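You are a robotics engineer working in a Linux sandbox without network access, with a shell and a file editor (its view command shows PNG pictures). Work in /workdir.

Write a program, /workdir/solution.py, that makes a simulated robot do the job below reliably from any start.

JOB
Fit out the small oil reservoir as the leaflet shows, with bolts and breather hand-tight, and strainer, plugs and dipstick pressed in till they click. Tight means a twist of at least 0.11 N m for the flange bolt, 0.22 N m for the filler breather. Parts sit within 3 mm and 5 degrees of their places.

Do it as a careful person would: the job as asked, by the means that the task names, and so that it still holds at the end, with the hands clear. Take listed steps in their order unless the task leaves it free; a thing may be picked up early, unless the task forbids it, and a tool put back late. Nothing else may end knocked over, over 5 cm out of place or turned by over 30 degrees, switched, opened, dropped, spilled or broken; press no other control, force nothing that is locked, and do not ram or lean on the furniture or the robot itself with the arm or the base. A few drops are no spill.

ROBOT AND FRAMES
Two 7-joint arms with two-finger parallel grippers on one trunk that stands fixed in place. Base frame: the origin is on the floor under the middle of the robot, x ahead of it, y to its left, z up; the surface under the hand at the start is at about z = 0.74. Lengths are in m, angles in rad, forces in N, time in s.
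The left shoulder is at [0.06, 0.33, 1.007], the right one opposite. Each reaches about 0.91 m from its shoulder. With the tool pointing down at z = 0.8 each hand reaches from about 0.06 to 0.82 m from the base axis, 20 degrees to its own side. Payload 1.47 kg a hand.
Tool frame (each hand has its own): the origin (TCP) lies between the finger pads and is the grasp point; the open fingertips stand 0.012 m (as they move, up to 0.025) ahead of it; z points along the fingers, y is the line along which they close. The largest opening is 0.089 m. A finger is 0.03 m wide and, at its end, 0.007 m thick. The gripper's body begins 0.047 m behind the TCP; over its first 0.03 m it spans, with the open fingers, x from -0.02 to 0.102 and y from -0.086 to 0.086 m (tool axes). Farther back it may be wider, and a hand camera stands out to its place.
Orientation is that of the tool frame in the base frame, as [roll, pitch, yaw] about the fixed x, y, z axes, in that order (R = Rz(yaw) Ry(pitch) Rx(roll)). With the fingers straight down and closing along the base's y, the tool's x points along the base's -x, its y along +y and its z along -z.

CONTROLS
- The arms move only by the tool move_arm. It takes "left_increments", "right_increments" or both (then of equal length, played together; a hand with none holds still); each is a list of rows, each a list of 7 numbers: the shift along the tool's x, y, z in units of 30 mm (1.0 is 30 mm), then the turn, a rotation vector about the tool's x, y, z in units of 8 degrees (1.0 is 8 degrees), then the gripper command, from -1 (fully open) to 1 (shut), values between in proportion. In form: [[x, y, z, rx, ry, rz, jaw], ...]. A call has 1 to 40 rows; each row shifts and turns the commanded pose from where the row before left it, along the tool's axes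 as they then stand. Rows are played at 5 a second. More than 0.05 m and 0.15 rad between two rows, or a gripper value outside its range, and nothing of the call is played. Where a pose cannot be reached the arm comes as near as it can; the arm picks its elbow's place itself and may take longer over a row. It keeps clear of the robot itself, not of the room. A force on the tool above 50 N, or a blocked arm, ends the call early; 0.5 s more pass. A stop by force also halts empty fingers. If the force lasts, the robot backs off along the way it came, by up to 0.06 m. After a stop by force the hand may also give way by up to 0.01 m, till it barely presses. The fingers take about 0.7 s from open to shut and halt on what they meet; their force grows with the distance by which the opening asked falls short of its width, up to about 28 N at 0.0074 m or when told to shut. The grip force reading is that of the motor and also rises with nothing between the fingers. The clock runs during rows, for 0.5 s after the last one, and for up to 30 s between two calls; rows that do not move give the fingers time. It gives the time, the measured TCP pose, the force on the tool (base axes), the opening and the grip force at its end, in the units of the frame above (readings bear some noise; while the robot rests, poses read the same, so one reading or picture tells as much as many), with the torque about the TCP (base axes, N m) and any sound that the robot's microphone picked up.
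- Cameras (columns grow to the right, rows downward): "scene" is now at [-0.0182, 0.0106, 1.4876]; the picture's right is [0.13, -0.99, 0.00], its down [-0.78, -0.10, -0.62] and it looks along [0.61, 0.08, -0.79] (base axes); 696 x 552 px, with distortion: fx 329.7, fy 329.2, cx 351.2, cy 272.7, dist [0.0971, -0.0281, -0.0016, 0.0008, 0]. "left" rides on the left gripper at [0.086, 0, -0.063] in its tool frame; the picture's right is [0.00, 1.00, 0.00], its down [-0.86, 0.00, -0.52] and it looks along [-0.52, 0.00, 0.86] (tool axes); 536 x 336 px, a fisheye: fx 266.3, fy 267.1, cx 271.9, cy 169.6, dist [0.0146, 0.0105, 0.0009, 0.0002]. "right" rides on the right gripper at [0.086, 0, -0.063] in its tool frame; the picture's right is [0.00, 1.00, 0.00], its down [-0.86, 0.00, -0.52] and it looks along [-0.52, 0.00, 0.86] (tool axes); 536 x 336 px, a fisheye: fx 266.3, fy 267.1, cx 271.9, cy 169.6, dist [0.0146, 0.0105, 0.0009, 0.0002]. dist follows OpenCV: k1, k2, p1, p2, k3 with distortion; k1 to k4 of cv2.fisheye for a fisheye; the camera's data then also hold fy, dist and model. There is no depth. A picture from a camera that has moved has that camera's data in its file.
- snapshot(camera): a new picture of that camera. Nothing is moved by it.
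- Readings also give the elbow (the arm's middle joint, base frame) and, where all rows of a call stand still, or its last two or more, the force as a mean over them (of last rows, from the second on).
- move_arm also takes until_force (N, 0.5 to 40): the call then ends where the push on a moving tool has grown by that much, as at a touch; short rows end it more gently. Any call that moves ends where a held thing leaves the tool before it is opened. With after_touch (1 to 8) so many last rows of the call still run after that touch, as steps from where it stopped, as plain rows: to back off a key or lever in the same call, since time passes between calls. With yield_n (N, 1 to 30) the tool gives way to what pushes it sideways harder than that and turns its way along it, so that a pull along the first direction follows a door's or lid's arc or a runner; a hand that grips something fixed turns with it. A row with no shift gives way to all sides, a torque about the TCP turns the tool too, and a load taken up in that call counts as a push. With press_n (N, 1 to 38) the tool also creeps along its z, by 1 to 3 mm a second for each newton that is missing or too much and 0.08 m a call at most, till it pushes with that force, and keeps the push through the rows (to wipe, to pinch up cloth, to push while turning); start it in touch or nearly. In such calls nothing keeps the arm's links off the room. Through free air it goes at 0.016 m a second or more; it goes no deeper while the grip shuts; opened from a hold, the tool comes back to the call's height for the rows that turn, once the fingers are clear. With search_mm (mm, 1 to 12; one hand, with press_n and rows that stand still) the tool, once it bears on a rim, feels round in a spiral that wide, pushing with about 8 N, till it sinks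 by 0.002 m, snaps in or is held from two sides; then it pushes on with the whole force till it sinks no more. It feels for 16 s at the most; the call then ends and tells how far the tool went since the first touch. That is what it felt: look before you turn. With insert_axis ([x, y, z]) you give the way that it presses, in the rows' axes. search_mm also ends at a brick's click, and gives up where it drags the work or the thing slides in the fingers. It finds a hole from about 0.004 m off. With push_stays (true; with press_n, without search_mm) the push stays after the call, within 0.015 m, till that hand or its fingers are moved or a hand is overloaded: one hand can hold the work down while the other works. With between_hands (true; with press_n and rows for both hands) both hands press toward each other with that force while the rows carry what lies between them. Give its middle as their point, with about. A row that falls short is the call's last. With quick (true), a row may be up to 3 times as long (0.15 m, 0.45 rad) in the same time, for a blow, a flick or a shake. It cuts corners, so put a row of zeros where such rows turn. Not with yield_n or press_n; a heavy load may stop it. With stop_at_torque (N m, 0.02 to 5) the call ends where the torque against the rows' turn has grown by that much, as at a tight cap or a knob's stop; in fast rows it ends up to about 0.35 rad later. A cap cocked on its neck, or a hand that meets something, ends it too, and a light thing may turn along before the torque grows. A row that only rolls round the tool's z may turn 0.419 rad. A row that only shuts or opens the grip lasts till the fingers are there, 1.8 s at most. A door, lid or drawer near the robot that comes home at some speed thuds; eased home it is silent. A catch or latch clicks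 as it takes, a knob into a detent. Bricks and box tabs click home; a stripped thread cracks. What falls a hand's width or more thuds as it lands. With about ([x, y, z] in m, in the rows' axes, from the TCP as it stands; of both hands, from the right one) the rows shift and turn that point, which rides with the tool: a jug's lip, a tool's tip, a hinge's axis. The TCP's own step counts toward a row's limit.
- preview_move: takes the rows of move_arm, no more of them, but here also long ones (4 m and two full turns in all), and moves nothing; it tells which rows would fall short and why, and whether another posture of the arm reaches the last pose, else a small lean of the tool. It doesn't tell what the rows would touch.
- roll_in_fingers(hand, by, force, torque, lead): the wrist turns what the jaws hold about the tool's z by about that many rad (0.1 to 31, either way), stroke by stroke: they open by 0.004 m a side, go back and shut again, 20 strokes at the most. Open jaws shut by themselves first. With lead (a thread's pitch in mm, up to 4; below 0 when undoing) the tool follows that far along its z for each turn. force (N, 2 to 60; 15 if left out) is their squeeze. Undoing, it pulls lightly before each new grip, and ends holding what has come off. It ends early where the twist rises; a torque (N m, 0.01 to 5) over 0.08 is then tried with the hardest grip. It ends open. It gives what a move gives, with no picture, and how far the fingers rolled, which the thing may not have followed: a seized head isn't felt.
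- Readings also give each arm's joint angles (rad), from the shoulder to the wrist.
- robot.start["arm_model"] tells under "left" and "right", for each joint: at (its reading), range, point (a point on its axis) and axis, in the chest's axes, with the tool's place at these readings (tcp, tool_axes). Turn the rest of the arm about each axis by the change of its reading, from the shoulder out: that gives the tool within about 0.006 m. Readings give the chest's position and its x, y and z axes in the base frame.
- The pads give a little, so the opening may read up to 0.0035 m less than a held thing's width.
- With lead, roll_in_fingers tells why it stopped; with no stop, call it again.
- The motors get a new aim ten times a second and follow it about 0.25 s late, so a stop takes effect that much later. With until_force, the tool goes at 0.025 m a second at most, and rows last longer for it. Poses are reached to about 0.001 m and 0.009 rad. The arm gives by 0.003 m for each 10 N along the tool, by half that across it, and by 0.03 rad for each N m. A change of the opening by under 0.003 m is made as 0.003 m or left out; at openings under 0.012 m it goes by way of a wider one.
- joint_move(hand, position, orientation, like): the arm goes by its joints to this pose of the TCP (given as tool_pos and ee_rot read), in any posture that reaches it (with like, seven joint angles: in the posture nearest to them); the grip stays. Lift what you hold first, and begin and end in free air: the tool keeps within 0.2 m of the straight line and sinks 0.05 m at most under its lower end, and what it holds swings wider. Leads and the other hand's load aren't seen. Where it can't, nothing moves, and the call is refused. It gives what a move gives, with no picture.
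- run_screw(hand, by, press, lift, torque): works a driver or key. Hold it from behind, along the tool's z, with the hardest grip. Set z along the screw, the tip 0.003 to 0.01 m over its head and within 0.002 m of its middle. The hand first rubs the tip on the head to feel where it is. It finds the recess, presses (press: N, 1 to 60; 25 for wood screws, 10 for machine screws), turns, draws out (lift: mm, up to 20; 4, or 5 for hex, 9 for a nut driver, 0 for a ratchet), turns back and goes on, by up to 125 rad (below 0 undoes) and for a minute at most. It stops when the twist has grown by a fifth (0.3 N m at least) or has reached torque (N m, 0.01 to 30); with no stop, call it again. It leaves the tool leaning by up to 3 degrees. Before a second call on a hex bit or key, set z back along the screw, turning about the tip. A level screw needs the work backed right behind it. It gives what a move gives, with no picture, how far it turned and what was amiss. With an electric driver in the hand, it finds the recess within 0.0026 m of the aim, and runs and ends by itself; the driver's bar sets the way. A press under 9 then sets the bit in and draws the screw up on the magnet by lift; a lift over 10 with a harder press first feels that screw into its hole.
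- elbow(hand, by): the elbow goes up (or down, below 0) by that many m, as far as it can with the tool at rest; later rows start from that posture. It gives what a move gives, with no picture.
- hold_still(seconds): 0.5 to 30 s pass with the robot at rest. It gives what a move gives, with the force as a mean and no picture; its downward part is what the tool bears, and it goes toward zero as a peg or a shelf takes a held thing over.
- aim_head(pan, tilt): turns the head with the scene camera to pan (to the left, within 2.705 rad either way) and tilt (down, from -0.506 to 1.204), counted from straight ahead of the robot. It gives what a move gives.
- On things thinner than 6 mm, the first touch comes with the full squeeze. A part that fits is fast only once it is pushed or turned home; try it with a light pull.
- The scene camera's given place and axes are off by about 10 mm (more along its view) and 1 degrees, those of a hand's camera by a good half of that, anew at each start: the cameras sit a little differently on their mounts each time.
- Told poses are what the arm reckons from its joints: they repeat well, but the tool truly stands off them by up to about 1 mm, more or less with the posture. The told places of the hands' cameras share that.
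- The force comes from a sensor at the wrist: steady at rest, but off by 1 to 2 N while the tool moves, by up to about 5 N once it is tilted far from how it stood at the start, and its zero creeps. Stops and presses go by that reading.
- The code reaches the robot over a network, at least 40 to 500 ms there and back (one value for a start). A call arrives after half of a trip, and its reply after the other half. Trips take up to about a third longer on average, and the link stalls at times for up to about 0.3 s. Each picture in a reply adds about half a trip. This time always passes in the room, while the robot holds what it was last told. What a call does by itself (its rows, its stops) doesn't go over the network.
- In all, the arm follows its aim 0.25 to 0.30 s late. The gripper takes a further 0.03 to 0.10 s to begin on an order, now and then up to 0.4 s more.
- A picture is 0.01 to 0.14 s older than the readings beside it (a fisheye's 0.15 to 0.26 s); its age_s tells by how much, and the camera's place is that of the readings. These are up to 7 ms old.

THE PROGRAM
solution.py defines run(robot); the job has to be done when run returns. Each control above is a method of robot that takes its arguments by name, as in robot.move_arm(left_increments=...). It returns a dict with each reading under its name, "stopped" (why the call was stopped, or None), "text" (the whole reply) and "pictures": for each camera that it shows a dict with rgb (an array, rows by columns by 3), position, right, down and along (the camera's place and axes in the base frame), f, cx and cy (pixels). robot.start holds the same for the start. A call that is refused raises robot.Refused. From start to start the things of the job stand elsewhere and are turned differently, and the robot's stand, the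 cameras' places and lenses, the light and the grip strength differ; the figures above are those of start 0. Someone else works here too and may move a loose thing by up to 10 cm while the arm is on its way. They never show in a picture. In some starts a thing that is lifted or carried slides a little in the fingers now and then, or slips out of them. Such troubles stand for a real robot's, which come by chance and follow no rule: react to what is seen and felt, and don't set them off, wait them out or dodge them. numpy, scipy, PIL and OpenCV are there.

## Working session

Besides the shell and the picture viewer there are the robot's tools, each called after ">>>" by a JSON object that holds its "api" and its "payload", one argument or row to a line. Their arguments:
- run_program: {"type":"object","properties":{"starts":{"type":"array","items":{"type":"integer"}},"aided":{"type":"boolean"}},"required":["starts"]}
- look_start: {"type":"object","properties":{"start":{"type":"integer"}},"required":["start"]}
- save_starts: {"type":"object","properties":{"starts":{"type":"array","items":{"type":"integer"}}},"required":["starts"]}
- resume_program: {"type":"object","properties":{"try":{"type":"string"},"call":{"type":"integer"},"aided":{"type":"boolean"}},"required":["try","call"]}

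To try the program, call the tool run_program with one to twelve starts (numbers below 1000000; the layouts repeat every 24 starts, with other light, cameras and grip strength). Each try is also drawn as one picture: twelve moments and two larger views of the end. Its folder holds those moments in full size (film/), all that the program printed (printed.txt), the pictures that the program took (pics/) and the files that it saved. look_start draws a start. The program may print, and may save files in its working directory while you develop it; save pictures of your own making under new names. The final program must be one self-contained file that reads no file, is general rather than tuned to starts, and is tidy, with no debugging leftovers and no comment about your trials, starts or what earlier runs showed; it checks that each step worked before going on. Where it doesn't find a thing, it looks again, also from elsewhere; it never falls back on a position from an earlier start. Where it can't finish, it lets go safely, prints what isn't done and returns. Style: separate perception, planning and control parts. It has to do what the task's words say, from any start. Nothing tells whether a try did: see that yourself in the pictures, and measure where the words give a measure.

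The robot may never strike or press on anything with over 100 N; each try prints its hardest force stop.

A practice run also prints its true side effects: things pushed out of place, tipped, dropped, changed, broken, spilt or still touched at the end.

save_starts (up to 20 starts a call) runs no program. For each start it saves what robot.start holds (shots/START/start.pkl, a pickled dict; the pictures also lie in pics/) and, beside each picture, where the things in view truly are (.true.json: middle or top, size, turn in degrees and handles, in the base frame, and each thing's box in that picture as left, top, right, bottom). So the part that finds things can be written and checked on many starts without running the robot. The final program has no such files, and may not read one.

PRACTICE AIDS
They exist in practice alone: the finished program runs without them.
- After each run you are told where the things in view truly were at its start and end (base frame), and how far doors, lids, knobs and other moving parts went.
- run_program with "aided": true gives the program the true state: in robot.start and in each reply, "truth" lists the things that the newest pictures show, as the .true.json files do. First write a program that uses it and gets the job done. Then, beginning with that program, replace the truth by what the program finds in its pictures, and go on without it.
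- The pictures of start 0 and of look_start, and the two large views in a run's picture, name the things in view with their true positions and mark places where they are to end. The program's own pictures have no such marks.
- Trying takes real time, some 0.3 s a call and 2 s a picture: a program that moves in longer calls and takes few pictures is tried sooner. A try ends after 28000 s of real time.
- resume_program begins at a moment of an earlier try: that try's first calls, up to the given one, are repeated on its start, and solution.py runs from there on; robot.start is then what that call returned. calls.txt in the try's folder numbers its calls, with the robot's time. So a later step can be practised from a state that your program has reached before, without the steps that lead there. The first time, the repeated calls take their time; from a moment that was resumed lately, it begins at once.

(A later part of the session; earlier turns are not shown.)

>>> {"api": "run_program", "payload": {
  "starts": [324,325,326,327,328,329,330,331,332,333,334,335]
}}

```text
start 324: the program ran to its end; ended at 1747 s after 701 calls; force stops 0; side effects: none; picture: runs/035_start324/film.png
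truly, at the start (base frame, m): cork gasket middle [0.567, 0.316, 0.755], turned -86.0 degrees; cover plate middle [0.394, 0.188, 0.753], turned 88.0 degrees; filler screen middle [0.362, -0.165, 0.758], turned -162.0 degrees; suction strainer middle [0.598, 0.463, 0.761], turned -133.0 degrees; flange bolt middle [0.561, -0.293, 0.752], turned -73.0 degrees; flange bolt middle [0.514, -0.432, 0.752], turned 53.0 degrees; flange bolt middle [0.58, -0.22, 0.752], turned 79.0 degrees; filler breather middle [0.556, -0.359, 0.763], turned 74.0 degrees; red port plug middle [0.661, -0.156, 0.752], turned -126.0 degrees; blue port plug middle [0.399, -0.011, 0.752], turned -58.0 degrees; dipstick middle [0.583, -0.128, 0.808], turned -58.0 degrees; bolt holder middle [0.45, -0.255, 0.751], turned -90.0 degrees; dipstick stand middle [0.583, -0.128, 0.79], turned -58.0 degrees
truly, at the end (base frame, m): cork gasket middle [0.57, 0.04, 0.877], turned -90.0 degrees; cover plate middle [0.57, 0.04, 0.892], turned 90.0 degrees; flange bolt middle [0.621, -0.007, 0.882], turned -54.0 degrees; flange bolt middle [0.519, 0.087, 0.882], turned 82.0 degrees; flange bolt middle [0.519, -0.007, 0.882], turned 113.0 degrees; flange bolt middle [0.621, 0.087, 0.882], turned 173.0 degrees; filler breather middle [0.57, 0.04, 0.916], turned 115.0 degrees; red port plug middle [0.526, -0.064, 0.886], turned -112.0 degrees; blue port plug middle [0.614, -0.064, 0.886], turned -42.0 degrees; dipstick middle [0.57, 0.144, 0.854], turned -27.0 degrees
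Trying again: the fingers did not shut on the bolt as they should.
Trying again: the right arm did not get there: stopped in row 7 (right hand): the held thing left the tool; the commanded pose is now the measured one.
All parts are fitted.

start 325: the program ran to its end; ended at 1768 s after 668 calls; force stops 0; side effects: none; picture: runs/035_start325/film.png
truly, at the start (base frame, m): cork gasket middle [0.687, 0.276, 0.755], turned -104.0 degrees; cover plate middle [0.461, 0.165, 0.753], turned -109.0 degrees; filler screen middle [0.791, -0.372, 0.758], turned -11.0 degrees; suction strainer middle [0.53, 0.333, 0.761], turned -117.0 degrees; flange bolt middle [0.571, -0.461, 0.752], turned 160.0 degrees; flange bolt middle [0.494, -0.121, 0.752], turned 152.0 degrees; flange bolt middle [0.402, -0.368, 0.752], turned 164.0 degrees; flange bolt middle [0.614, -0.182, 0.752], turned 28.0 degrees; filler breather middle [0.824, -0.286, 0.763], turned -120.0 degrees; red port plug middle [0.411, -0.204, 0.752], turned 107.0 degrees; blue port plug middle [0.457, -0.174, 0.752], turned -23.0 degrees; dipstick middle [0.682, -0.258, 0.808], turned -89.0 degrees; bolt holder middle [0.5, -0.305, 0.751], turned -90.0 degrees
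truly, at the end (base frame, m): cork gasket middle [0.619, -0.01, 0.877], turned 90.0 degrees; cover plate middle [0.62, -0.01, 0.892], turned -90.0 degrees; flange bolt middle [0.569, -0.057, 0.882], turned -151.0 degrees; flange bolt middle [0.569, 0.037, 0.882], turned 120.0 degrees; flange bolt middle [0.671, -0.057, 0.882], turned -172.0 degrees; flange bolt middle [0.671, 0.037, 0.882], turned -37.0 degrees; filler breather middle [0.62, -0.01, 0.916], turned -143.0 degrees; red port plug middle [0.576, -0.114, 0.886], turned 107.0 degrees; blue port plug middle [0.664, -0.114, 0.886], turned -24.0 degrees; dipstick middle [0.62, 0.094, 0.854], turned -59.0 degrees
Trying again: the fingers did not shut on the bolt as they should.
All parts are fitted.

start 326: the program ran to its end; ended at 1598 s after 655 calls; force stops 0; side effects: none; picture: runs/035_start326/film.png
truly, at the start (base frame, m): cork gasket middle [0.553, 0.233, 0.755], turned -95.0 degrees; cover plate middle [0.337, 0.291, 0.753], turned 36.0 degrees; filler screen middle [0.555, -0.303, 0.758], turned -75.0 degrees; suction strainer middle [0.373, 0.484, 0.761], turned -115.0 degrees; flange bolt middle [0.336, -0.079, 0.752], turned 102.0 degrees; flange bolt middle [0.349, -0.468, 0.752], turned 117.0 degrees; flange bolt middle [0.333, -0.156, 0.752], turned 104.0 degrees; filler breather middle [0.558, -0.375, 0.763], turned -61.0 degrees; red port plug middle [0.556, -0.243, 0.752], turned 165.0 degrees; blue port plug middle [0.288, -0.066, 0.752], turned -131.0 degrees; dipstick middle [0.487, -0.225, 0.808], turned -92.0 degrees; dipstick stand middle [0.487, -0.225, 0.79], turned -92.0 degrees; gasket rest middle [0.553, 0.233, 0.747], turned -95.0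 degrees; bolt holder middle [0.35, -0.305, 0.751], turned -90.0 degrees; leaflet middle [0.781, 0.313, 0.873], turned -78.0 degrees
truly, at the end (base frame, m): cork gasket middle [0.47, -0.01, 0.877], turned -90.0 degrees; cover plate middle [0.47, -0.011, 0.892], turned 90.0 degrees; flange bolt middle [0.521, -0.057, 0.882], turned -53.0 degrees; flange bolt middle [0.521, 0.037, 0.882], turned 94.0 degrees; flange bolt middle [0.419, 0.037, 0.882], turned 172.0 degrees; flange bolt middle [0.419, -0.057, 0.882], turned 111.0 degrees; filler breather middle [0.47, -0.011, 0.916], turned -20.0 degrees; red port plug middle [0.426, -0.114, 0.886], turned -179.0 degrees; blue port plug middle [0.514, -0.114, 0.886], turned -116.0 degrees; dipstick middle [0.47, 0.094, 0.854], turned -60.0 degrees; bolt holder middle [0.35, -0.305, 0.751], turned -90.0 degrees
Trying again: the strainer is not where it was.
All parts are fitted.

start 327: the program ran to its end; ended at 1452 s after 610 calls; force stops 0; side effects: none; picture: runs/035_start327/film.png
truly, at the start (base frame, m): cork gasket middle [0.665, 0.134, 0.755], turned -117.0 degrees; cover plate middle [0.408, 0.188, 0.753], turned -162.0 degrees; filler screen middle [0.598, -0.473, 0.758], turned -82.0 degrees; suction strainer middle [0.566, 0.317, 0.761], turned -96.0 degrees; flange bolt middle [0.356, -0.499, 0.752], turned -98.0 degrees; flange bolt middle [0.585, -0.415, 0.752], turned -94.0 degrees; flange bolt middle [0.36, -0.326, 0.752], turned -151.0 degrees; flange bolt middle [0.542, -0.357, 0.752], turned -94.0 degrees; filler breather middle [0.771, -0.313, 0.763], turned 121.0 degrees; blue port plug middle [0.495, -0.554, 0.752], turned -99.0 degrees; dipstick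 middle [0.664, -0.317, 0.808], turned -101.0 degrees
truly, at the end (base frame, m): cork gasket middle [0.569, -0.11, 0.877], turned 90.0 degrees; cover plate middle [0.57, -0.109, 0.892], turned 90.0 degrees; flange bolt middle [0.621, -0.063, 0.882], turned -39.0 degrees; flange bolt middle [0.519, -0.157, 0.882], turned -52.0 degrees; flange bolt middle [0.621, -0.157, 0.882], turned -142.0 degrees; flange bolt middle [0.519, -0.063, 0.882], turned -52.0 degrees; filler breather middle [0.57, -0.109, 0.916], turned 145.0 degrees; red port plug middle [0.526, -0.214, 0.887], turned 173.0 degrees; blue port plug middle [0.614, -0.214, 0.886], turned 25.0 degrees; dipstick middle [0.57, -0.006, 0.854], turned -71.0 degrees; bolt holder middle [0.45, -0.405, 0.751], turned -90.0 degrees
All parts are fitted.

start 328: the program ran to its end; ended at 1445 s after 638 calls; force stops 0; side effects: none; picture: runs/035_start328/film.png
truly, at the start (base frame, m): cork gasket middle [0.579, 0.27, 0.755], turned -81.0 degrees; cover plate middle [0.599, 0.507, 0.753], turned 160.0 degrees; filler screen middle [0.741, -0.269, 0.758], turned 116.0 degrees; suction strainer middle [0.487, 0.105, 0.761], turned 174.0 degrees; flange bolt middle [0.471, 0.036, 0.752], turned 64.0 degrees; flange bolt middle [0.746, -0.112, 0.752], turned 128.0 degrees; flange bolt middle [0.426, -0.081, 0.752], turned 82.0 degrees; flange bolt middle [0.681, -0.361, 0.752], turned 134.0 degrees; filler breather middle [0.852, -0.269, 0.763], turned -162.0 degrees; red port plug middle [0.485, -0.112, 0.752], turned -126.0 degrees; blue port plug middle [0.483, -0.398, 0.752], turned 112.0 degrees; dipstick middle [0.682, -0.173, 0.808], turned -101.0 degrees; bolt holder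 middle [0.5, -0.255, 0.751], turned -90.0 degrees; dipstick stand middle [0.682, -0.173, 0.79], turned -101.0 degrees
truly, at the end (base frame, m): cork gasket middle [0.62, 0.04, 0.877], turned -90.0 degrees; cover plate middle [0.62, 0.04, 0.892], turned 90.0 degrees; flange bolt middle [0.569, 0.087, 0.882], turned 98.0 degrees; flange bolt middle [0.671, -0.007, 0.882], turned 142.0 degrees; flange bolt middle [0.671, 0.087, 0.882], turned 54.0 degrees; flange bolt middle [0.569, -0.007, 0.882], turned 161.0 degrees; filler breather middle [0.62, 0.04, 0.916], turned -141.0 degrees; red port plug middle [0.576, -0.064, 0.886], turned -126.0 degrees; blue port plug middle [0.664, -0.064, 0.886], turned 142.0 degrees; dipstick middle [0.62, 0.144, 0.854], turned -72.0 degrees
All parts are fitted.

start 329: the program ran to its end; ended at 1809 s after 841 calls; force stops 0; side effects: none; picture: runs/035_start329/film.png
truly, at the start (base frame, m): cork gasket middle [0.715, 0.21, 0.755], turned -90.0 degrees; cover plate middle [0.542, 0.186, 0.753], turned -66.0 degrees; filler screen middle [0.471, -0.232, 0.758], turned -79.0 degrees; suction strainer middle [0.647, 0.334, 0.761], turned 112.0 degrees; flange bolt middle [0.716, -0.527, 0.752], turned 180.0 degrees; flange bolt middle [0.634, -0.403, 0.752], turned 111.0 degrees; flange bolt middle [0.51, -0.484, 0.752], turned 166.0 degrees; flange bolt middle [0.548, -0.008, 0.752], turned 48.0 degrees; filler breather middle [0.921, -0.19, 0.763], turned 121.0 degrees; red port plug middle [0.659, -0.48, 0.752], turned -179.0 degrees; blue port plug middle [0.783, -0.334, 0.752], turned -137.0 degrees; dipstick middle [0.641, -0.207, 0.808], turned -120.0 degrees; bolt holder middle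 [0.55, -0.355, 0.751], turned -90.0 degrees; dipstick stand middle [0.641, -0.207, 0.79], turned -120.0 degrees
truly, at the end (base frame, m): cork gasket middle [0.67, -0.06, 0.877], turned -90.0 degrees; cover plate middle [0.67, -0.06, 0.892], turned -90.0 degrees; flange bolt middle [0.619, -0.013, 0.882], turned -127.0 degrees; flange bolt middle [0.721, -0.013, 0.882], turned 156.0 degrees; flange bolt middle [0.721, -0.107, 0.882], turned -144.0 degrees; flange bolt middle [0.619, -0.107, 0.882], turned 37.0 degrees; filler breather middle [0.67, -0.06, 0.916], turned 144.0 degrees; red port plug middle [0.626, -0.164, 0.886], turned -149.0 degrees; blue port plug middle [0.714, -0.164, 0.886], turned -122.0 degrees; dipstick middle [0.67, 0.044, 0.854], turned -151.0 degrees
Trying again: the bolt is not where it was.
Trying again: the bolt is not where it was.
All parts are fitted.

start 330: the program ran to its end; ended at 4966 s after 2167 calls; force stops 1, the hardest at 110 N; side effects: none; picture: runs/035_start330/film.png
truly, at the start (base frame, m): cork gasket middle [0.515, 0.295, 0.755], turned -103.0 degrees; cover plate middle [0.329, 0.209, 0.753], turned -84.0 degrees; filler screen middle [0.626, -0.363, 0.758], turned 24.0 degrees; suction strainer middle [0.463, 0.412, 0.761], turned 6.0 degrees; flange bolt middle [0.67, -0.15, 0.752], turned 59.0 degrees; flange bolt middle [0.359, -0.475, 0.752], turned 128.0 degrees; flange bolt middle [0.738, -0.065, 0.752], turned -113.0 degrees; flange bolt middle [0.429, -0.162, 0.752], turned 131.0 degrees; filler breather middle [0.72, -0.238, 0.763], turned -79.0 degrees; red port plug middle [0.573, -0.344, 0.752], turned -91.0 degrees; blue port plug middle [0.533, -0.453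, 0.752], turned -1.0 degrees; dipstick middle [0.478, -0.248, 0.808], turned -81.0 degrees; gasket rest middle [0.515, 0.295, 0.747], turned -103.0 degrees; dipstick stand middle [0.478, -0.248, 0.79], turned -81.0 degrees; bolt holder middle [0.35, -0.305, 0.751], turned -90.0 degrees; leaflet middle [0.77, 0.274, 0.873], turned -84.0 degrees
truly, at the end (base frame, m): cork gasket middle [0.47, -0.01, 0.877], turned -90.0 degrees; cover plate middle [0.47, -0.01, 0.892], turned -90.0 degrees; filler screen middle [0.626, -0.363, 0.758], turned 24.0 degrees; flange bolt middle [0.419, 0.037, 0.882], turned 97.0 degrees; flange bolt middle [0.419, -0.057, 0.882], turned -157.0 degrees; flange bolt middle [0.521, -0.057, 0.882], turned -80.0 degrees; flange bolt middle [0.489, -0.161, 0.751], turned 167.0 degrees; filler breather middle [0.72, -0.238, 0.763], turned -79.0 degrees; red port plug middle [0.573, -0.344, 0.752], turned -91.0 degrees; blue port plug middle [0.533, -0.453, 0.752], turned -1.0 degrees; dipstick middle [0.478, -0.248, 0.808], turned -81.0 degrees; bolt holder middle [0.35, -0.305, 0.751], turned -90.0 degrees
Trying again: something has moved round the bolt.
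Trying again: no way to take the bolt was found.
Trying again: the bolt is not where it was.
Trying again: no way to take the bolt was found.
Trying again: no way to take the bolt was found.
Trying again: no way to take the bolt was found.
Trying again: the fingers did not shut on the bolt as they should.
Trying again: the fingers did not shut on the bolt as they should.
Trying again: no way to take the bolt was found.
Trying again: the bolt is not where it was.
Trying again: no way to take the bolt was found.
Trying again: something has moved round the bolt.
Trying again: no way to take the bolt was found.
Trying again: the fingers did not shut on the bolt as they should.
Trying again: no way to take the bolt was found.
Trying again: no way to take the bolt was found.
Trying again: the bolt has slipped out of the fingers.
Trying again: no way to take the bolt was found.
Trying again: the fingers did not shut on the bolt as they should.
Trying again: no way to take the bolt was found.
Trying again: the bolt is not where it was.
Trying again: the bolt is not where it was.
Trying again: no way to take the bolt was found.
Trying again: the bolt is not where it was.
Trying again: no way to take the bolt was found.
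Trying again: no way to take the bolt was found.
Trying again: no way to take the bolt was found.
Giving up: too many tries have failed.
Not fitted: bolt, screen, breather, blue plug, red plug, dipstick.

start 331: the program ran to its end; ended at 1444 s after 665 calls; force stops 1, the hardest at 50 N; side effects: none; picture: runs/035_start331/film.png
truly, at the start (base frame, m): cork gasket middle [0.478, 0.266, 0.755], turned -105.0 degrees; cover plate middle [0.307, 0.093, 0.753], turned 5.0 degrees; filler screen middle [0.269, -0.058, 0.758], turned -125.0 degrees; suction strainer middle [0.312, 0.329, 0.761], turned 167.0 degrees; flange bolt middle [0.668, -0.089, 0.752], turned 64.0 degrees; flange bolt middle [0.539, -0.435, 0.752], turned 75.0 degrees; flange bolt middle [0.393, -0.465, 0.752], turned -136.0 degrees; flange bolt middle [0.575, -0.311, 0.752], turned 162.0 degrees; filler breather middle [0.248, -0.29, 0.763], turned -137.0 degrees; red port plug middle [0.35, -0.018, 0.752], turned 108.0 degrees; blue port plug middle [0.341, -0.08, 0.752], turned -64.0 degrees; dipstick middle [0.592, -0.252, 0.808], turned -87.0 degrees; bolt holder middle [0.35, -0.305, 0.751], turned -90.0 degrees; dipstick stand middle [0.592, -0.252, 0.79], turned -87.0 degrees; gasket rest middle [0.478, 0.266, 0.747], turned -105.0 degrees
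truly, at the end (base frame, m): cork gasket middle [0.47, -0.01, 0.877], turned -90.0 degrees; cover plate middle [0.47, -0.009, 0.892], turned -90.0 degrees; filler screen middle [0.47, -0.009, 0.895], turned -140.0 degrees; flange bolt middle [0.521, -0.057, 0.882], turned 74.0 degrees; flange bolt middle [0.419, -0.057, 0.882], turned 127.0 degrees; flange bolt middle [0.419, 0.037, 0.882], turned -68.0 degrees; flange bolt middle [0.521, 0.037, 0.882], turned -158.0 degrees; filler breather middle [0.47, -0.009, 0.916], turned -97.0 degrees; red port plug middle [0.426, -0.114, 0.886], turned 93.0 degrees; blue port plug middle [0.514, -0.114, 0.886], turned -79.0 degrees; dipstick middle [0.47, 0.094, 0.854], turned -57.0 degrees; bolt holder middle [0.35, -0.305, 0.751], turned -90.0 degrees
Trying again: the strainer has shifted in the fingers.
All parts are fitted.

start 332: the program ran to its end; ended at 1513 s after 654 calls; force stops 0; side effects: none; picture: runs/035_start332/film.png
truly, at the start (base frame, m): cork gasket middle [0.584, 0.262, 0.755], turned -92.0 degrees; cover plate middle [0.407, 0.301, 0.753], turned -87.0 degrees; suction strainer middle [0.429, 0.479, 0.761], turned -42.0 degrees; flange bolt middle [0.32, 0.155, 0.752], turned 35.0 degrees; flange bolt middle [0.353, 0.011, 0.752], turned 52.0 degrees; flange bolt middle [0.632, -0.284, 0.752], turned 77.0 degrees; flange bolt middle [0.613, -0.347, 0.752], turned 87.0 degrees; filler breather middle [0.414, -0.43, 0.763], turned -49.0 degrees; red port plug middle [0.486, -0.408, 0.752], turned -53.0 degrees; blue port plug middle [0.627, -0.096, 0.752], turned 140.0 degrees; dipstick middle [0.557, -0.191, 0.808], turned -71.0 degrees; dipstick stand middle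 [0.557, -0.191, 0.79], turned -71.0 degrees; bolt holder middle [0.4, -0.255, 0.751], turned -90.0 degrees; gasket rest middle [0.584, 0.262, 0.747], turned -92.0 degrees
truly, at the end (base frame, m): cork gasket middle [0.52, 0.04, 0.877], turned -90.0 degrees; cover plate middle [0.52, 0.04, 0.892], turned -90.0 degrees; filler screen middle [0.521, 0.041, 0.895], turned -29.0 degrees; flange bolt middle [0.571, 0.087, 0.882], turned 52.0 degrees; flange bolt middle [0.469, 0.087, 0.882], turned 81.0 degrees; flange bolt middle [0.571, -0.007, 0.882], turned 112.0 degrees; flange bolt middle [0.469, -0.007, 0.882], turned 126.0 degrees; filler breather middle [0.52, 0.04, 0.916], turned -6.0 degrees; red port plug middle [0.476, -0.064, 0.886], turned -7.0 degrees; blue port plug middle [0.564, -0.064, 0.886], turned 155.0 degrees; dipstick middle [0.52, 0.144, 0.854], turned 99.0 degrees
Trying again: the screen has slipped out of the fingers.
All parts are fitted.

start 333: the program ran to its end; ended at 1543 s after 677 calls; force stops 0; side effects: none; picture: runs/035_start333/film.png
truly, at the start (base frame, m): cork gasket middle [0.661, 0.336, 0.755], turned -95.0 degrees; cover plate middle [0.495, 0.365, 0.753], turned 6.0 degrees; filler screen middle [0.436, -0.365, 0.758], turned -163.0 degrees; suction strainer middle [0.423, 0.123, 0.761], turned -97.0 degrees; flange bolt middle [0.634, -0.294, 0.752], turned -78.0 degrees; flange bolt middle [0.806, -0.418, 0.752], turned -140.0 degrees; flange bolt middle [0.475, -0.014, 0.752], turned 112.0 degrees; flange bolt middle [0.39, -0.121, 0.752], turned -67.0 degrees; filler breather middle [0.748, -0.199, 0.763], turned 112.0 degrees; red port plug middle [0.458, 0.044, 0.752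], turned 85.0 degrees; blue port plug middle [0.408, -0.246, 0.752], turned -95.0 degrees; dipstick middle [0.654, -0.138, 0.808], turned -113.0 degrees; bolt holder middle [0.535, -0.274, 0.751], turned -89.0 degrees; dipstick stand middle [0.654, -0.138, 0.79], turned -113.0 degrees; gasket rest middle [0.661, 0.336, 0.747], turned -95.0 degrees
truly, at the end (base frame, m): cork gasket middle [0.62, 0.04, 0.877], turned -90.0 degrees; cover plate middle [0.62, 0.04, 0.892], turned -90.0 degrees; flange bolt middle [0.671, -0.007, 0.882], turned -8.0 degrees; flange bolt middle [0.569, -0.007, 0.882], turned -91.0 degrees; flange bolt middle [0.569, 0.087, 0.882], turned 103.0 degrees; flange bolt middle [0.671, 0.087, 0.882], turned -35.0 degrees; filler breather middle [0.62, 0.04, 0.916], turned 129.0 degrees; red port plug middle [0.576, -0.064, 0.886], turned 87.0 degrees; blue port plug middle [0.664, -0.064, 0.886], turned -79.0 degrees; dipstick middle [0.62, 0.144, 0.854], turned -112.0 degrees
All parts are fitted.

start 334: the program ran to its end; ended at 1695 s after 728 calls; force stops 0; side effects: none; picture: runs/035_start334/film.png
truly, at the start (base frame, m): cork gasket middle [0.502, 0.177, 0.755], turned -92.0 degrees; cover plate middle [0.312, 0.045, 0.753], turned 179.0 degrees; filler screen middle [0.579, -0.286, 0.758], turned -153.0 degrees; suction strainer middle [0.382, 0.284, 0.761], turned -2.0 degrees; flange bolt middle [0.368, -0.292, 0.752], turned -113.0 degrees; flange bolt middle [0.279, -0.574, 0.752], turned 80.0 degrees; flange bolt middle [0.443, -0.279, 0.752], turned 66.0 degrees; filler breather middle [0.297, -0.242, 0.763], turned -55.0 degrees; red port plug middle [0.266, -0.32, 0.752],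 turned 144.0 degrees; blue port plug middle [0.367, -0.533, 0.752], turned 113.0 degrees; dipstick middle [0.525, -0.376, 0.808], turned -60.0 degrees; gasket rest middle [0.502, 0.177, 0.747], turned -92.0 degrees; leaflet middle [0.736, 0.137, 0.873], turned -85.0 degrees
truly, at the end (base frame, m): cork gasket middle [0.47, -0.11, 0.877], turned -90.0 degrees; cover plate middle [0.47, -0.111, 0.892], turned -90.0 degrees; filler screen middle [0.47, -0.111, 0.895], turned -122.0 degrees; flange bolt middle [0.521, -0.157, 0.882], turned -108.0 degrees; flange bolt middle [0.521, -0.063, 0.882], turned -111.0 degrees; flange bolt middle [0.419, -0.157, 0.882], turned 61.0 degrees; flange bolt middle [0.419, -0.063, 0.882], turned 50.0 degrees; filler breather middle [0.47, -0.111, 0.916], turned -66.0 degrees; red port plug middle [0.426, -0.214, 0.886], turned 160.0 degrees; blue port plug middle [0.514, -0.214, 0.886], turned 158.0 degrees; dipstick middle [0.47, -0.006, 0.854], turned -14.0 degrees; bolt holder middle [0.387, -0.426, 0.751], turned -67.0 degrees
Trying again: the strainer has slipped out of the fingers.
Trying again: something has moved round the bolt.
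Trying again: the bolt is not where it was.
All parts are fitted.

start 335: the program ran to its end; ended at 1867 s after 786 calls; force stops 0; side effects: none; picture: runs/035_start335/film.png
truly, at the start (base frame, m): cork gasket middle [0.706, 0.26, 0.755], turned -68.0 degrees; cover plate middle [0.514, 0.083, 0.753], turned -7.0 degrees; filler screen middle [0.463, -0.338, 0.758], turned -111.0 degrees; suction strainer middle [0.557, 0.238, 0.761], turned 12.0 degrees; flange bolt middle [0.753, -0.212, 0.764], turned -105.0 degrees; flange bolt middle [0.472, -0.407, 0.752], turned 66.0 degrees; flange bolt middle [0.453, -0.255, 0.752], turned 2.0 degrees; flange bolt middle [0.637, -0.358, 0.752], turned -68.0 degrees; filler breather middle [0.516, -0.155, 0.763], turned 102.0 degrees; red port plug middle [0.59, -0.459, 0.752], turned -35.0 degrees; blue port plug middle [0.726, -0.442, 0.752], turned -178.0 degrees; dipstick middle [0.71, -0.295, 0.808], turned -63.0 degrees
truly, at the end (base frame, m): cork gasket middle [0.67, -0.06, 0.877], turned -90.0 degrees; cover plate middle [0.67, -0.06, 0.892], turned -90.0 degrees; filler screen middle [0.669, -0.06, 0.895], turned -81.0 degrees; flange bolt middle [0.619, -0.107, 0.882], turned -94.0 degrees; flange bolt middle [0.619, -0.013, 0.882], turned 112.0 degrees; flange bolt middle [0.721, -0.013, 0.882], turned -25.0 degrees; flange bolt middle [0.721, -0.107, 0.882], turned 64.0 degrees; filler breather middle [0.67, -0.06, 0.916], turned 82.0 degrees; red port plug middle [0.626, -0.164, 0.886], turned -4.0 degrees; blue port plug middle [0.714, -0.164, 0.886], turned -148.0 degrees; dipstick middle [0.67, 0.044, 0.854], turned -33.0 degrees
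Trying again: the fingers did not shut on the bolt as they should.
All parts are fitted.
```

```bash
cd /workdir && ls && wc -l src/* && ls runs | tail -15 && ls runs/035_start330 && cat runs/035_start330/printed.txt | head -60
```

```text
alltruth.txt
dev
pics
runs
shots
solution.py
src
src_v1
src_v2
src_v3
src_v4
src_v5
src_v6
src_v7
src_v8
start0
tmp
   260 src/a_geometry.py
   229 src/b_shapes.py
   250 src/c_perception.py
   353 src/d_finding.py
   236 src/e_planning.py
   442 src/f_grasping.py
   183 src/g_control.py
   466 src/h_job.py
  2419 total
034_start318
034_start319
034_start320
035_start324
035_start325
035_start326
035_start327
035_start328
035_start329
035_start330
035_start331
035_start332
035_start333
035_start334
035_start335
calls.txt
film
film.png
pics
printed.txt
solution.py
Trying again: something has moved round the bolt.
Trying again: no way to take the bolt was found.
Trying again: the bolt is not where it was.
Trying again: no way to take the bolt was found.
Trying again: no way to take the bolt was found.
Trying again: no way to take the bolt was found.
Trying again: the fingers did not shut on the bolt as they should.
Trying again: the fingers did not shut on the bolt as they should.
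Trying again: no way to take the bolt was found.
Trying again: the bolt is not where it was.
Trying again: no way to take the bolt was found.
Trying again: something has moved round the bolt.
Trying again: no way to take the bolt was found.
Trying again: the fingers did not shut on the bolt as they should.
Trying again: no way to take the bolt was found.
Trying again: no way to take the bolt was found.
Trying again: the bolt has slipped out of the fingers.
Trying again: no way to take the bolt was found.
Trying again: the fingers did not shut on the bolt as they should.
Trying again: no way to take the bolt was found.
Trying again: the bolt is not where it was.
Trying again: the bolt is not where it was.
Trying again: no way to take the bolt was found.
Trying again: the bolt is not where it was.
Trying again: no way to take the bolt was found.
Trying again: no way to take the bolt was found.
Trying again: no way to take the bolt was found.
Giving up: too many tries have failed.
Not fitted: bolt, screen, breather, blue plug, red plug, dipstick.
```

```bash
cd /workdir && cat src/h_job.py
```

```text
# ======================================================================================
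# The job
# ======================================================================================

BENCH = 0.74
# Spots to look at, from the reservoir's middle, to see all of the bench.
SURVEY = np.array([(-0.17, 0.1), (-0.12, 0.4), (0.08, 0.35), (0.17, 0.1),
                   (-0.17, -0.1), (-0.12, -0.4), (0.15, -0.38), (0.18, -0.15)])


class Fitter:
    """Does the leaflet's steps: looks, plans one trip of a part, makes it, checks it, and so on."""

    def __init__(self, robot):
        self.link = Link(robot)
        self.hands = [Hand(self.link, name) for name in ("left", "right")]
        self.arms = [hand.arm for hand in self.hands]
        self.scene = None
        self.searches = 0

    # ---- Hands

    def hand_of(self, arm):
        return self.hands[self.arms.index(arm)]

    def park(self, hand):
        if not hand.parked:
            hand.travel(hand.home, terrain_of(self.scene, wary=True))
            with suppress(Trouble):
                hand.unwind(hand.home)

    def use(self, arm):
        """The hand of this arm, with its elbow up and the other hand out of its way."""
        for hand in self.hands:
            if hand.arm is not arm or abs(hand.read("joint angles")[2]) > 1.2:
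                self.park(hand)
        return self.hand_of(arm)

    def nearest_hand(self, point):
        return self.use(min(self.hands, key=lambda hand: hand.arm.distance(point) + 0.12 * hand.parked).arm)

    def release(self, hand):
        """Open the jaws a little and lift them off. Returns what they held."""
        thing = hand.thing and hand.let_go()
        hand.open(hand.gap + 0.011)
        hand.glide(raised(hand.pose, 0.05) if abs(hand.pose[4]) < 1 else backed(hand.pose, 0.05), step=0.02)
        return thing

    def recover(self):
        """Put down whatever is held and bring both hands to their parking places."""
        for hand in sorted(self.hands, key=lambda hand: bool(hand.thing)):
            for put_down in (self.set_down, self.set_down, self.lower):
                if hand.thing:
                    with suppress(Trouble):
                        put_down(hand)
            if not hand.parked:
                try:
                    self.release(hand)
                    self.park(hand)
                except Trouble:
                    with suppress(Trouble):
                        hand.follow([raised(hand.pose, 0.1)], step=0.02)
                        hand.unwind(hand.home)

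    # ---- Looking

    def look_at(self, hand, point, count, distance, slant, terrain, sightlines, earlier=()):
        """Views of this point from different sides, also from those of the `earlier` views."""
        views = []
        for _ in range(count):
            pose = plan_view(hand.arm, terrain, hand.pose, point, distance, slant,
                             [view.camera.at for view in (*earlier, *views)], sightlines)
            if pose is not None:
                hand.travel(pose, terrain)
                views.append(hand.look())
        return views

    def get_bearings(self):
        for hand in self.hands:
            hand.unwind(hand.home)
        for pan, tilt in ((0, 0.85), (0.25, 0.75), (-0.25, 0.95)):
            self.link.call("aim_head", pan=pan, tilt=tilt)
            rough, match = find_tank(View(self.link.call("snapshot", camera="scene")["pictures"]["scene"]), BENCH)
            if match > 0.5:
                break
        else:
            raise Trouble("the reservoir is not in sight")
        self.scene = Scene(rough)
        for hand in self.hands:
            self.calibrate(self.use(hand.arm), rough)
        self.search(self.scene.things)

    def calibrate(self, hand, rough):
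        """Find how the hand's camera sits, and where the reservoir is for this hand, by sight and by touch."""
        terrain, views, eyes, hand.tank = terrain_of(self.scene, wary=True), [], [], rough
        while len(views) < 4:
            pose = plan_view(hand.arm, terrain, hand.pose, hand.tank.at, 0.19, 25 * DEG, eyes[-3:])
            if pose is None or len(eyes) > 9:
                raise Trouble(f"the {hand.name} camera does not show the reservoir clearly")
            hand.travel(pose, terrain)
            view = hand.look()
            eyes.append(view.camera.at)
            view.tank, share = tank_in_view(view, hand.tank, 0.01 if views else 0.04)
            if share > 0.55:
                views.append(view)
                hand.mount, hand.tank = calibrate(views, rough, 2 * MM)
        self.scene.tank = hand.tank
        tap = plan_tap(hand.arm, terrain_of(self.scene, wary=True), hand.tank.out(grid([-0.03, 0.03], [-0.05, 0.05], [0])))
        over = tap and self.tap(hand, tap.pose, 0.012, terrain)
        if over is not None:
            hand.mount, hand.tank = calibrate(views, hand.tank.moved(UP * over), 0.4 * MM)
        for view in views:
            view.mount(hand.mount)
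        self.scene.tank, hand.bench_tint = hand.tank, bench_tint(views, hand.tank)

    def tap(self, hand, pose, margin, terrain, press=False):
        """How far over this pose the shut fingertips come to rest on something; None if they meet nothing."""
        hand.shut()
        hand.travel(raised(pose, margin), terrain)
        hand.settle(raised(pose, margin))
        met = hand.touch(raised(pose, -0.008))
        if met and press:
            hand.press_home()
        over = hand.pose[2] - pose[2] if met else None
        hand.glide(raised(hand.pose, 0.04))
        return over

    def search(self, wanted):
        """Look for lost things round their last places, then for the wanted ones all over the bench."""
        scene = self.scene
        for thing in scene.lost():
            if thing.frame is not None and not thing.known:
                scene.find(self.survey(np.r_[thing.frame.at[:2], scene.z + 0.01], 3, 20 * DEG))
        for last_chance in (False, False, True):
            if all(thing.known for thing in wanted):
                break
            if last_chance:
                scene.mistakes.clear()
            shift = level(2.4 * self.searches) * 0.05 * bool(self.searches)
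            slant, self.searches = (8 + 12 * (self.searches % 3)) * DEG, self.searches + 1
            spots = scene.tank.out(np.c_[SURVEY, np.full(len(SURVEY), 0.01 - BENCH_BELOW_FLANGE)] + shift)
            scene.find([view for spot, on_right in zip(spots, SURVEY[:, 1] < 0)
                        for view in self.survey(spot, 1, slant, self.arms[int(on_right != last_chance)])])

    def survey(self, point, count, slant, arm=None):
        hand = self.use(arm) if arm else self.nearest_hand(point)
        hand.open(OPENING)
        return self.look_at(hand, point, count, 0.31, slant, terrain_of(self.scene, wary=True),
                            Terrain(self.scene.tank, [(TANK, self.scene.tank)]))

    def inspect(self, hand, thing):
        """Measure a loose part from close by, and make sure that its neighbours are where they were."""
        scene, kind = self.scene, thing.kind
        hand.open(OPENING)
        views = self.look_at(hand, thing.frame.out(kind.anchor), 2, 0.2 if kind.radius > 0.05 else 0.16,
                             (35, 22, 45)[(thing.setbacks - 1) % 3] * DEG, terrain_of(scene), terrain_of(scene, thing))
        if not views:
            scene.distrust(thing)
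            raise Trouble(f"there is no close view of the {kind.name}")
        moved = scene.notice_changes(views, thing)
        if not scene.measure(thing, views):
            raise Trouble(f"the {kind.name} is not where it was")
        if moved:
            self.search([])
        return views

    def find_on_seat(self, thing, seat):
        """Look whether the part sits on this seat; from two more sides before denying it."""
        scene, views = self.scene, []
        point = scene.tank.out(seat.home + seat.kind.anchor)
        hand = self.nearest_hand(point)
        hand.open(OPENING)
        for count in (1, 2):
            views += self.look_at(hand, point, count, 0.2 if seat.kind.radius > 0.05 else 0.16, 40 * DEG,
                                  terrain_of(scene, wary=not thing.known), terrain_of(scene, thing), views)
            if views and scene.find_on_seat(thing, seat, views, hand.tank):
                return True
        return False

    # ---- Bringing a part

    def pick(self, hand, thing, move, views):
        scene, kind, grasp = self.scene, thing.kind, move.grasp
        over, gap = raised(move.pose, 0.05), grasp.grip.width + move.slack
        thing.failed += (move.pose[3],)
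        roomy = terrain_of(scene, thing).room(clouds_at(over[None], hand_cloud(89)), Terrain.EASY)[0] > 0
        hand.open(OPENING if roomy else gap)
        hand.travel(over, terrain_of(scene))
        view = hand.look()
        thing.frame = refine(kind, [view, *views], thing.frame, scene.solids(thing))
        if scene.notice_changes([view]):
            raise Trouble(f"something has moved round the {kind.name}")
        pose = np.r_[move.pose[:3] + thing.frame.at - tool_frame(move.pose).out(grasp.held.at), move.pose[3:]]
        hand.open(gap)
        if hand.touch(pose, force=4) and hand.miss(pose) > 2.5 * MM:
            raise Trouble(f"the fingers met something on their way to the {kind.name}")
        hand.settle(pose)
        held = hand.tool.inverse() @ thing.frame
        if not hand.grip(grasp.grip):
            if hand.gap < 3 * MM:
                scene.distrust(thing)
            raise Trouble(f"the fingers did not shut on the {kind.name} as they should")
        hand.grasp = replace(grasp, held=Frame(held.at - [0, held.out(grasp.grip.middle)[1], 0], grasp.held.axes))
        hand.thing, thing.known = thing, False

    def check_grasp(self, hand):
        """Correct the grasp by what the hand's camera shows, and return that view."""
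        view, grasp = hand.look(), hand.grasp
        held, share = fit_in_hand(grasp.kind, view, grasp.held, self.scene.solids())
        note('in hand', grasp.kind.name, (held.at - grasp.held.at) * 1e3, rotvec_of(held.axes @ grasp.held.axes.T) / DEG, share, truth=(grasp.kind, view.tool @ held))
        if share < 0.2:
            raise Trouble(f"the {grasp.kind.name} has shifted in the fingers")
        hand.grasp = replace(grasp, held=held)
        return view

    def hand_over(self, giver, taker, handover):
        terrain, taken = terrain_of(self.scene), handover.grasp
        giver.travel(backed(handover.giving, APPROACH), terrain)
        taker.open(taken.grip.width + 0.02)
        taker.travel(backed(handover.taking, APPROACH), terrain)
        giver.glide(handover.giving)
        part = giver.tool @ giver.grasp.held
        taker.glide(backed(taking_pose(part, taken, handover.taking[3]), 0.04))
        views = [taker.look(), giver.look()]
        seen, share = fit_offered(taken.kind, views, part, [screen for view in views for screen in view.fingers])
        note('offered', (seen.at - part.at) * 1e3, share, truth=(taken.kind, seen))
        if share < 0.2:
            raise Trouble(f"the {taken.kind.name} has shifted in the fingers")
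        pose = taking_pose(seen, taken, handover.taking[3])
        if taker.touch(pose, force=4):
            raise Trouble("the fingers met something at the handover")
        taker.settle(pose)
        held = taker.tool.inverse() @ seen
        if not taker.grip(taken.grip):
            raise Trouble("the second hand did not get hold of the part")
        taker.thing, taker.grasp = giver.let_go(), replace(taken, held=Frame(held.at * [1, 0, 1], taken.held.axes))
        giver.open(giver.gap + 0.02)
        taker.glide(backed(pose, APPROACH))
        giver.glide(backed(handover.giving, APPROACH))
        self.park(giver)

    def put(self, hand, move, seat):
        """Bring the held part onto its seat, press it in if it is to click, and let go."""
        scene, tank, heading = self.scene, hand.tank, move.pose[3]
        hand.travel(raised(move.pose, seat.clear + 0.012), terrain_of(scene))
        for attempt in range(4):
            view, grasp = self.check_grasp(hand), hand.grasp
            tank = scene.sight_seat([view], tank, seat, [(seat.kind.shape, view.tool @ grasp.held)])
            note('seat', (tank.out(seat.home) - hand.tank.out(seat.home)) * 1e3, tank.yaw, hand.tank.yaw)
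            if seat.keyed:
                heading += wrap(tank.yaw - grasp.spin - heading, np.pi)
            pose = grasp.poses(tank.out(seat.home), heading)[0]
            if self.insert(hand, seat, pose, feel=attempt > 0):
                break
            hand.glide(raised(hand.pose, max(seat.clear + 0.012 - self.height(hand, seat), 0.005)), step=0.01)
        else:
            raise Trouble(f"the {seat.kind.name} does not go in")
        note('put', (hand.pose - pose)[:3] * 1e3)
        thing = hand.let_go()
        scene.record(thing, Frame(tank.out(seat.home), about_z(heading + grasp.spin)))
        thing.seat, thing.turned, thing.done = seat, 0, seat.clicks and self.link.clicked
        self.release(hand)

    def insert(self, hand, seat, pose, feel):
        """Lower the held part toward the pose that holds it home, feeling for the hole if told to.

        Tells whether it went in: with a click, or so that it holds against a light pull, if it is to.
        """
        hand.settle(raised(pose, seat.clear + 0.004))
        self.link.clicked = False
        hand.touch(raised(pose, seat.bears - 0.004))
        note('touch', (hand.pose - pose)[:3] * 1e3)
        entered = self.has_entered(hand, seat)
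        if feel and not entered:
            hand.feel_in()
            note('felt', (hand.pose - pose)[:3] * 1e3)
            entered = self.has_entered(hand, seat)
        if not entered or not seat.clicks:
            return entered
        hand.press_home()
        return self.link.clicked or hand.touch(raised(hand.pose, 0.006))

    @staticmethod
    def height(hand, seat):
        """Of the held part over its home."""
        return (hand.tool.out(hand.grasp.held.at) - hand.tank.out(seat.home))[2]

    def has_entered(self, hand, seat):
        """Whether the held part is down in its seat. If the hand stands too high, the part may have slid in it."""
        if self.height(hand, seat) > seat.bears + 3 * MM:
            self.check_grasp(hand)
        return self.height(hand, seat) <= seat.bears + 3 * MM

    def set_down(self, hand, move=None):
        """Leave the held part on the bench: as planned, or else on any free spot."""
        terrain = terrain_of(self.scene)
        pose = move.pose if move else plan_set_down(hand.arm, self.scene, terrain, hand.grasp, hand.tool.at)
        if pose is None:
            raise Trouble(f"there is no room to put the {hand.thing.kind.name} down")
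        hand.travel(raised(pose, 0.02), terrain)
        hand.touch(raised(pose, -0.01))
        self.release(hand).known = True

    def lower(self, hand):
        """Leave the held part on whatever is straight beneath it."""
        hand.touch(shifted(hand.pose, UP * (self.scene.z - hand.pose[2])))
        self.release(hand)

    def look_for(self, seats):
        """Look for the lost parts of these seats: first on a seat over which one was lost, then on the bench."""
        scene = self.scene
        for seat in seats:
            for thing in scene.lost(seat.kind):
                over_it = thing.frame and np.hypot(*(scene.tank.into(thing.frame.at) - seat.home)[:2]) < 0.03
                if over_it and self.find_on_seat(thing, seat):
                    thing.seat = seat
        if lost := scene.lost(*(seat.kind for seat in seats)):
            self.search(lost)

    def advance(self, seats):
        """Make one trip of a part toward one of these seats."""
        scene = self.scene
        choices = pairings(self.arms, scene, seats)
        if not choices:
            raise Trouble(f"no {seats[0].kind.name} is in sight")
        thing, seat, arm = choices[0]
        thing.setbacks += 1
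        views = self.inspect(self.use(arm), thing)
        plan = plan_trip(self.arms, scene, thing, seat)
        if plan is None:
            scene.distrust(thing)
            raise Trouble(f"no way to take the {thing.kind.name} was found")
        note('plan', thing.kind.name, plan.pick.arm.name, plan.pick.pose[4] / DEG, plan.pick.cost, bool(plan.handover), plan.seat is seat, plan.put.cost if plan.put else 'shift', truth=(thing.kind, thing.frame))
        hand = self.use(plan.pick.arm)
        self.pick(hand, thing, plan.pick, views)
        hand.glide(raised(hand.pose, 0.1 if thing.kind is DIPSTICK else 0.04), step=0.015)
        if plan.handover:
            giver, hand = hand, self.hand_of(plan.put.arm)
            self.hand_over(giver, hand, plan.handover)
        if plan.seat is seat:
            self.put(hand, plan.put, seat)
        else:
            self.set_down(hand, plan.put)
        thing.setbacks, thing.failed = 0, ()

    # ---- Making a part fast

    def finish(self, thing):
        """Make sure that a part is on its seat, and press or screw it in if that is still to be done."""
        if thing.seat.clicks:
            self.push_in(thing)
        elif not thing.turned and not self.find_on_seat(thing, thing.seat):
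            thing.seat = None
            raise Trouble(f"the {thing.kind.name} does not sit on its seat")
        elif thing.seat.tight:
            self.screw(thing)
        thing.done = True

    def push_in(self, thing):
        """Press a part that stands in its seat home with the shut fingertips."""
        seat, terrain = thing.seat, terrain_of(self.scene, thing)
        top = seat.home[None] + UP * thing.kind.half_height
        taps = [tap for hand in self.hands if (tap := plan_tap(hand.arm, terrain, hand.tank.out(top)))]
        self.link.clicked, over = False, None
        if tap := min(taps, key=lambda tap: tap.cost + 0.3 * self.hand_of(tap.arm).parked, default=None):
            over = self.tap(self.use(tap.arm), tap.pose, seat.bears + 0.01, terrain_of(self.scene), press=True)
        note('pushed', self.link.clicked, over or -1)
        if not self.link.clicked and (over is None or abs(over) > 2 * MM):
            thing.seat = None
            raise Trouble(f"the {thing.kind.name} does not click in")

    def screw(self, thing):
        scene, seat = self.scene, thing.seat
        terrain = terrain_of(scene, thing)
        ways = [way for hand in self.hands if (way := plan_strokes(hand.arm, terrain, hand.tank, seat))]
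        if not ways:
            raise Trouble(f"neither hand can turn the {thing.kind.name}")
        way = min(ways, key=lambda way: way.cost + 0.3 * self.hand_of(way.arm).parked)
        hand, grasp = self.use(way.arm), way.grasp
        home = hand.tank.out(seat.home)
        note('strokes', way.arm.name, grasp.lean / DEG, grasp.held.at * 1e3, way.highest - way.lowest)

        def stroke_start():
            heading = way.highest - (way.highest - thing.frame.yaw) % (60 * DEG)
            return raised(grasp.poses(home, heading)[0], max(seat.height(thing.turned), 0))

        hand.open(grasp.grip.width + 0.011)
        hand.travel(raised(stroke_start(), 0.03), terrain_of(scene))
        home = scene.sight_seat([hand.look()], hand.tank, seat).out(seat.home)
        if hand.touch(stroke_start(), force=4):
            raise Trouble(f"the fingers met something on their way to the {thing.kind.name}")
        while seat.height(thing.turned) > -2 * seat.lead:
            hand.settle(stroke_start())
            if self.stroke(hand, thing, grasp.grip, home, stroke_start()[3] - way.lowest):
                if seat.height(thing.turned) > 2 * MM:
                    raise Trouble(f"the {thing.kind.name} binds before it is down")
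                self.release(hand)
                return
            hand.open(grasp.grip.width + 0.011)
            hand.swivel(home, (stroke_start()[3] - hand.pose[3] + 0.5) % (2 * np.pi) - 0.5, pace=0.28, quick=True)
        thing.seat = None
        raise Trouble(f"the {thing.kind.name} does not come tight")

    def stroke(self, hand, thing, grip, home, angle):
        """Grip the part and screw it in by this angle at most. Tells whether it came tight."""
        seat, slack = thing.seat, hand.twist(home)
        if not hand.grip(grip):
            raise Trouble(f"the fingers did not shut on the {thing.kind.name} as they should")
        end, twists = thing.turned + angle, []
        while thing.turned < end - 0.05 or twists:
            before = hand.pose[3]
            if twists:
                hand.swivel(home, -0.02)
                twists.append(hand.twist(home) - slack)
            elif hand.swivel(home, -min(end - thing.turned, 4.5), seat.lead,
                             0.14 if seat.height(thing.turned) > seat.lead else 0.07, stop_at_torque=seat.tight)["stopped"]:
                twists = [0]
            thing.turned += wrap(before - hand.pose[3] - 2.3) + 2.3
            thing.frame = Frame(thing.frame.at, about_z(hand.pose[3]))
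            note('stroke', thing.turned, twists[-1:] or 0, hand.gap * 1e3, hand.read('wrist_force'))
            if twists and max(twists) > (1.5 if len(twists) < 20 else 1.15) * seat.tight:
                return True
            if len(twists) > 25 or len(twists) > 10 and max(twists) < 0.4 * seat.tight:
                twists = []
        return False

    # ---- The steps

    def unfinished(self, seats):
        return [seat for seat in seats if not any(thing.seat is seat and thing.done for thing in self.scene.things)]

    def waiting(self):
        return [thing for thing in self.scene.things if thing.seat and not thing.done]

    def do_step(self, seats):
        for _ in range(6 + 6 * len(seats)):
            try:
                if not self.waiting():
                    self.look_for(self.unfinished(seats))
                if not self.waiting():
                    self.advance(self.unfinished(seats))
                for thing in self.waiting():
                    self.finish(thing)
            except Trouble as trouble:
                print(f"Trying again: {trouble}.")
                self.recover()
            if not self.unfinished(seats):
                return
        raise Trouble("too many tries have failed")


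def run(robot):
    fitter = Fitter(robot)
    try:
        fitter.get_bearings()
        for seats in LEAFLET_STEPS:
            fitter.do_step(seats)
    except Trouble as trouble:
        print(f"Giving up: {trouble}.")
    if fitter.scene:
        fitter.recover()
    seats = [seat for step in LEAFLET_STEPS for seat in step]
    undone = fitter.unfinished(seats) if fitter.scene else seats
    print("Not fitted: " + ", ".join(seat.kind.name for seat in undone) + "." if undone else "All parts are fitted.")
```

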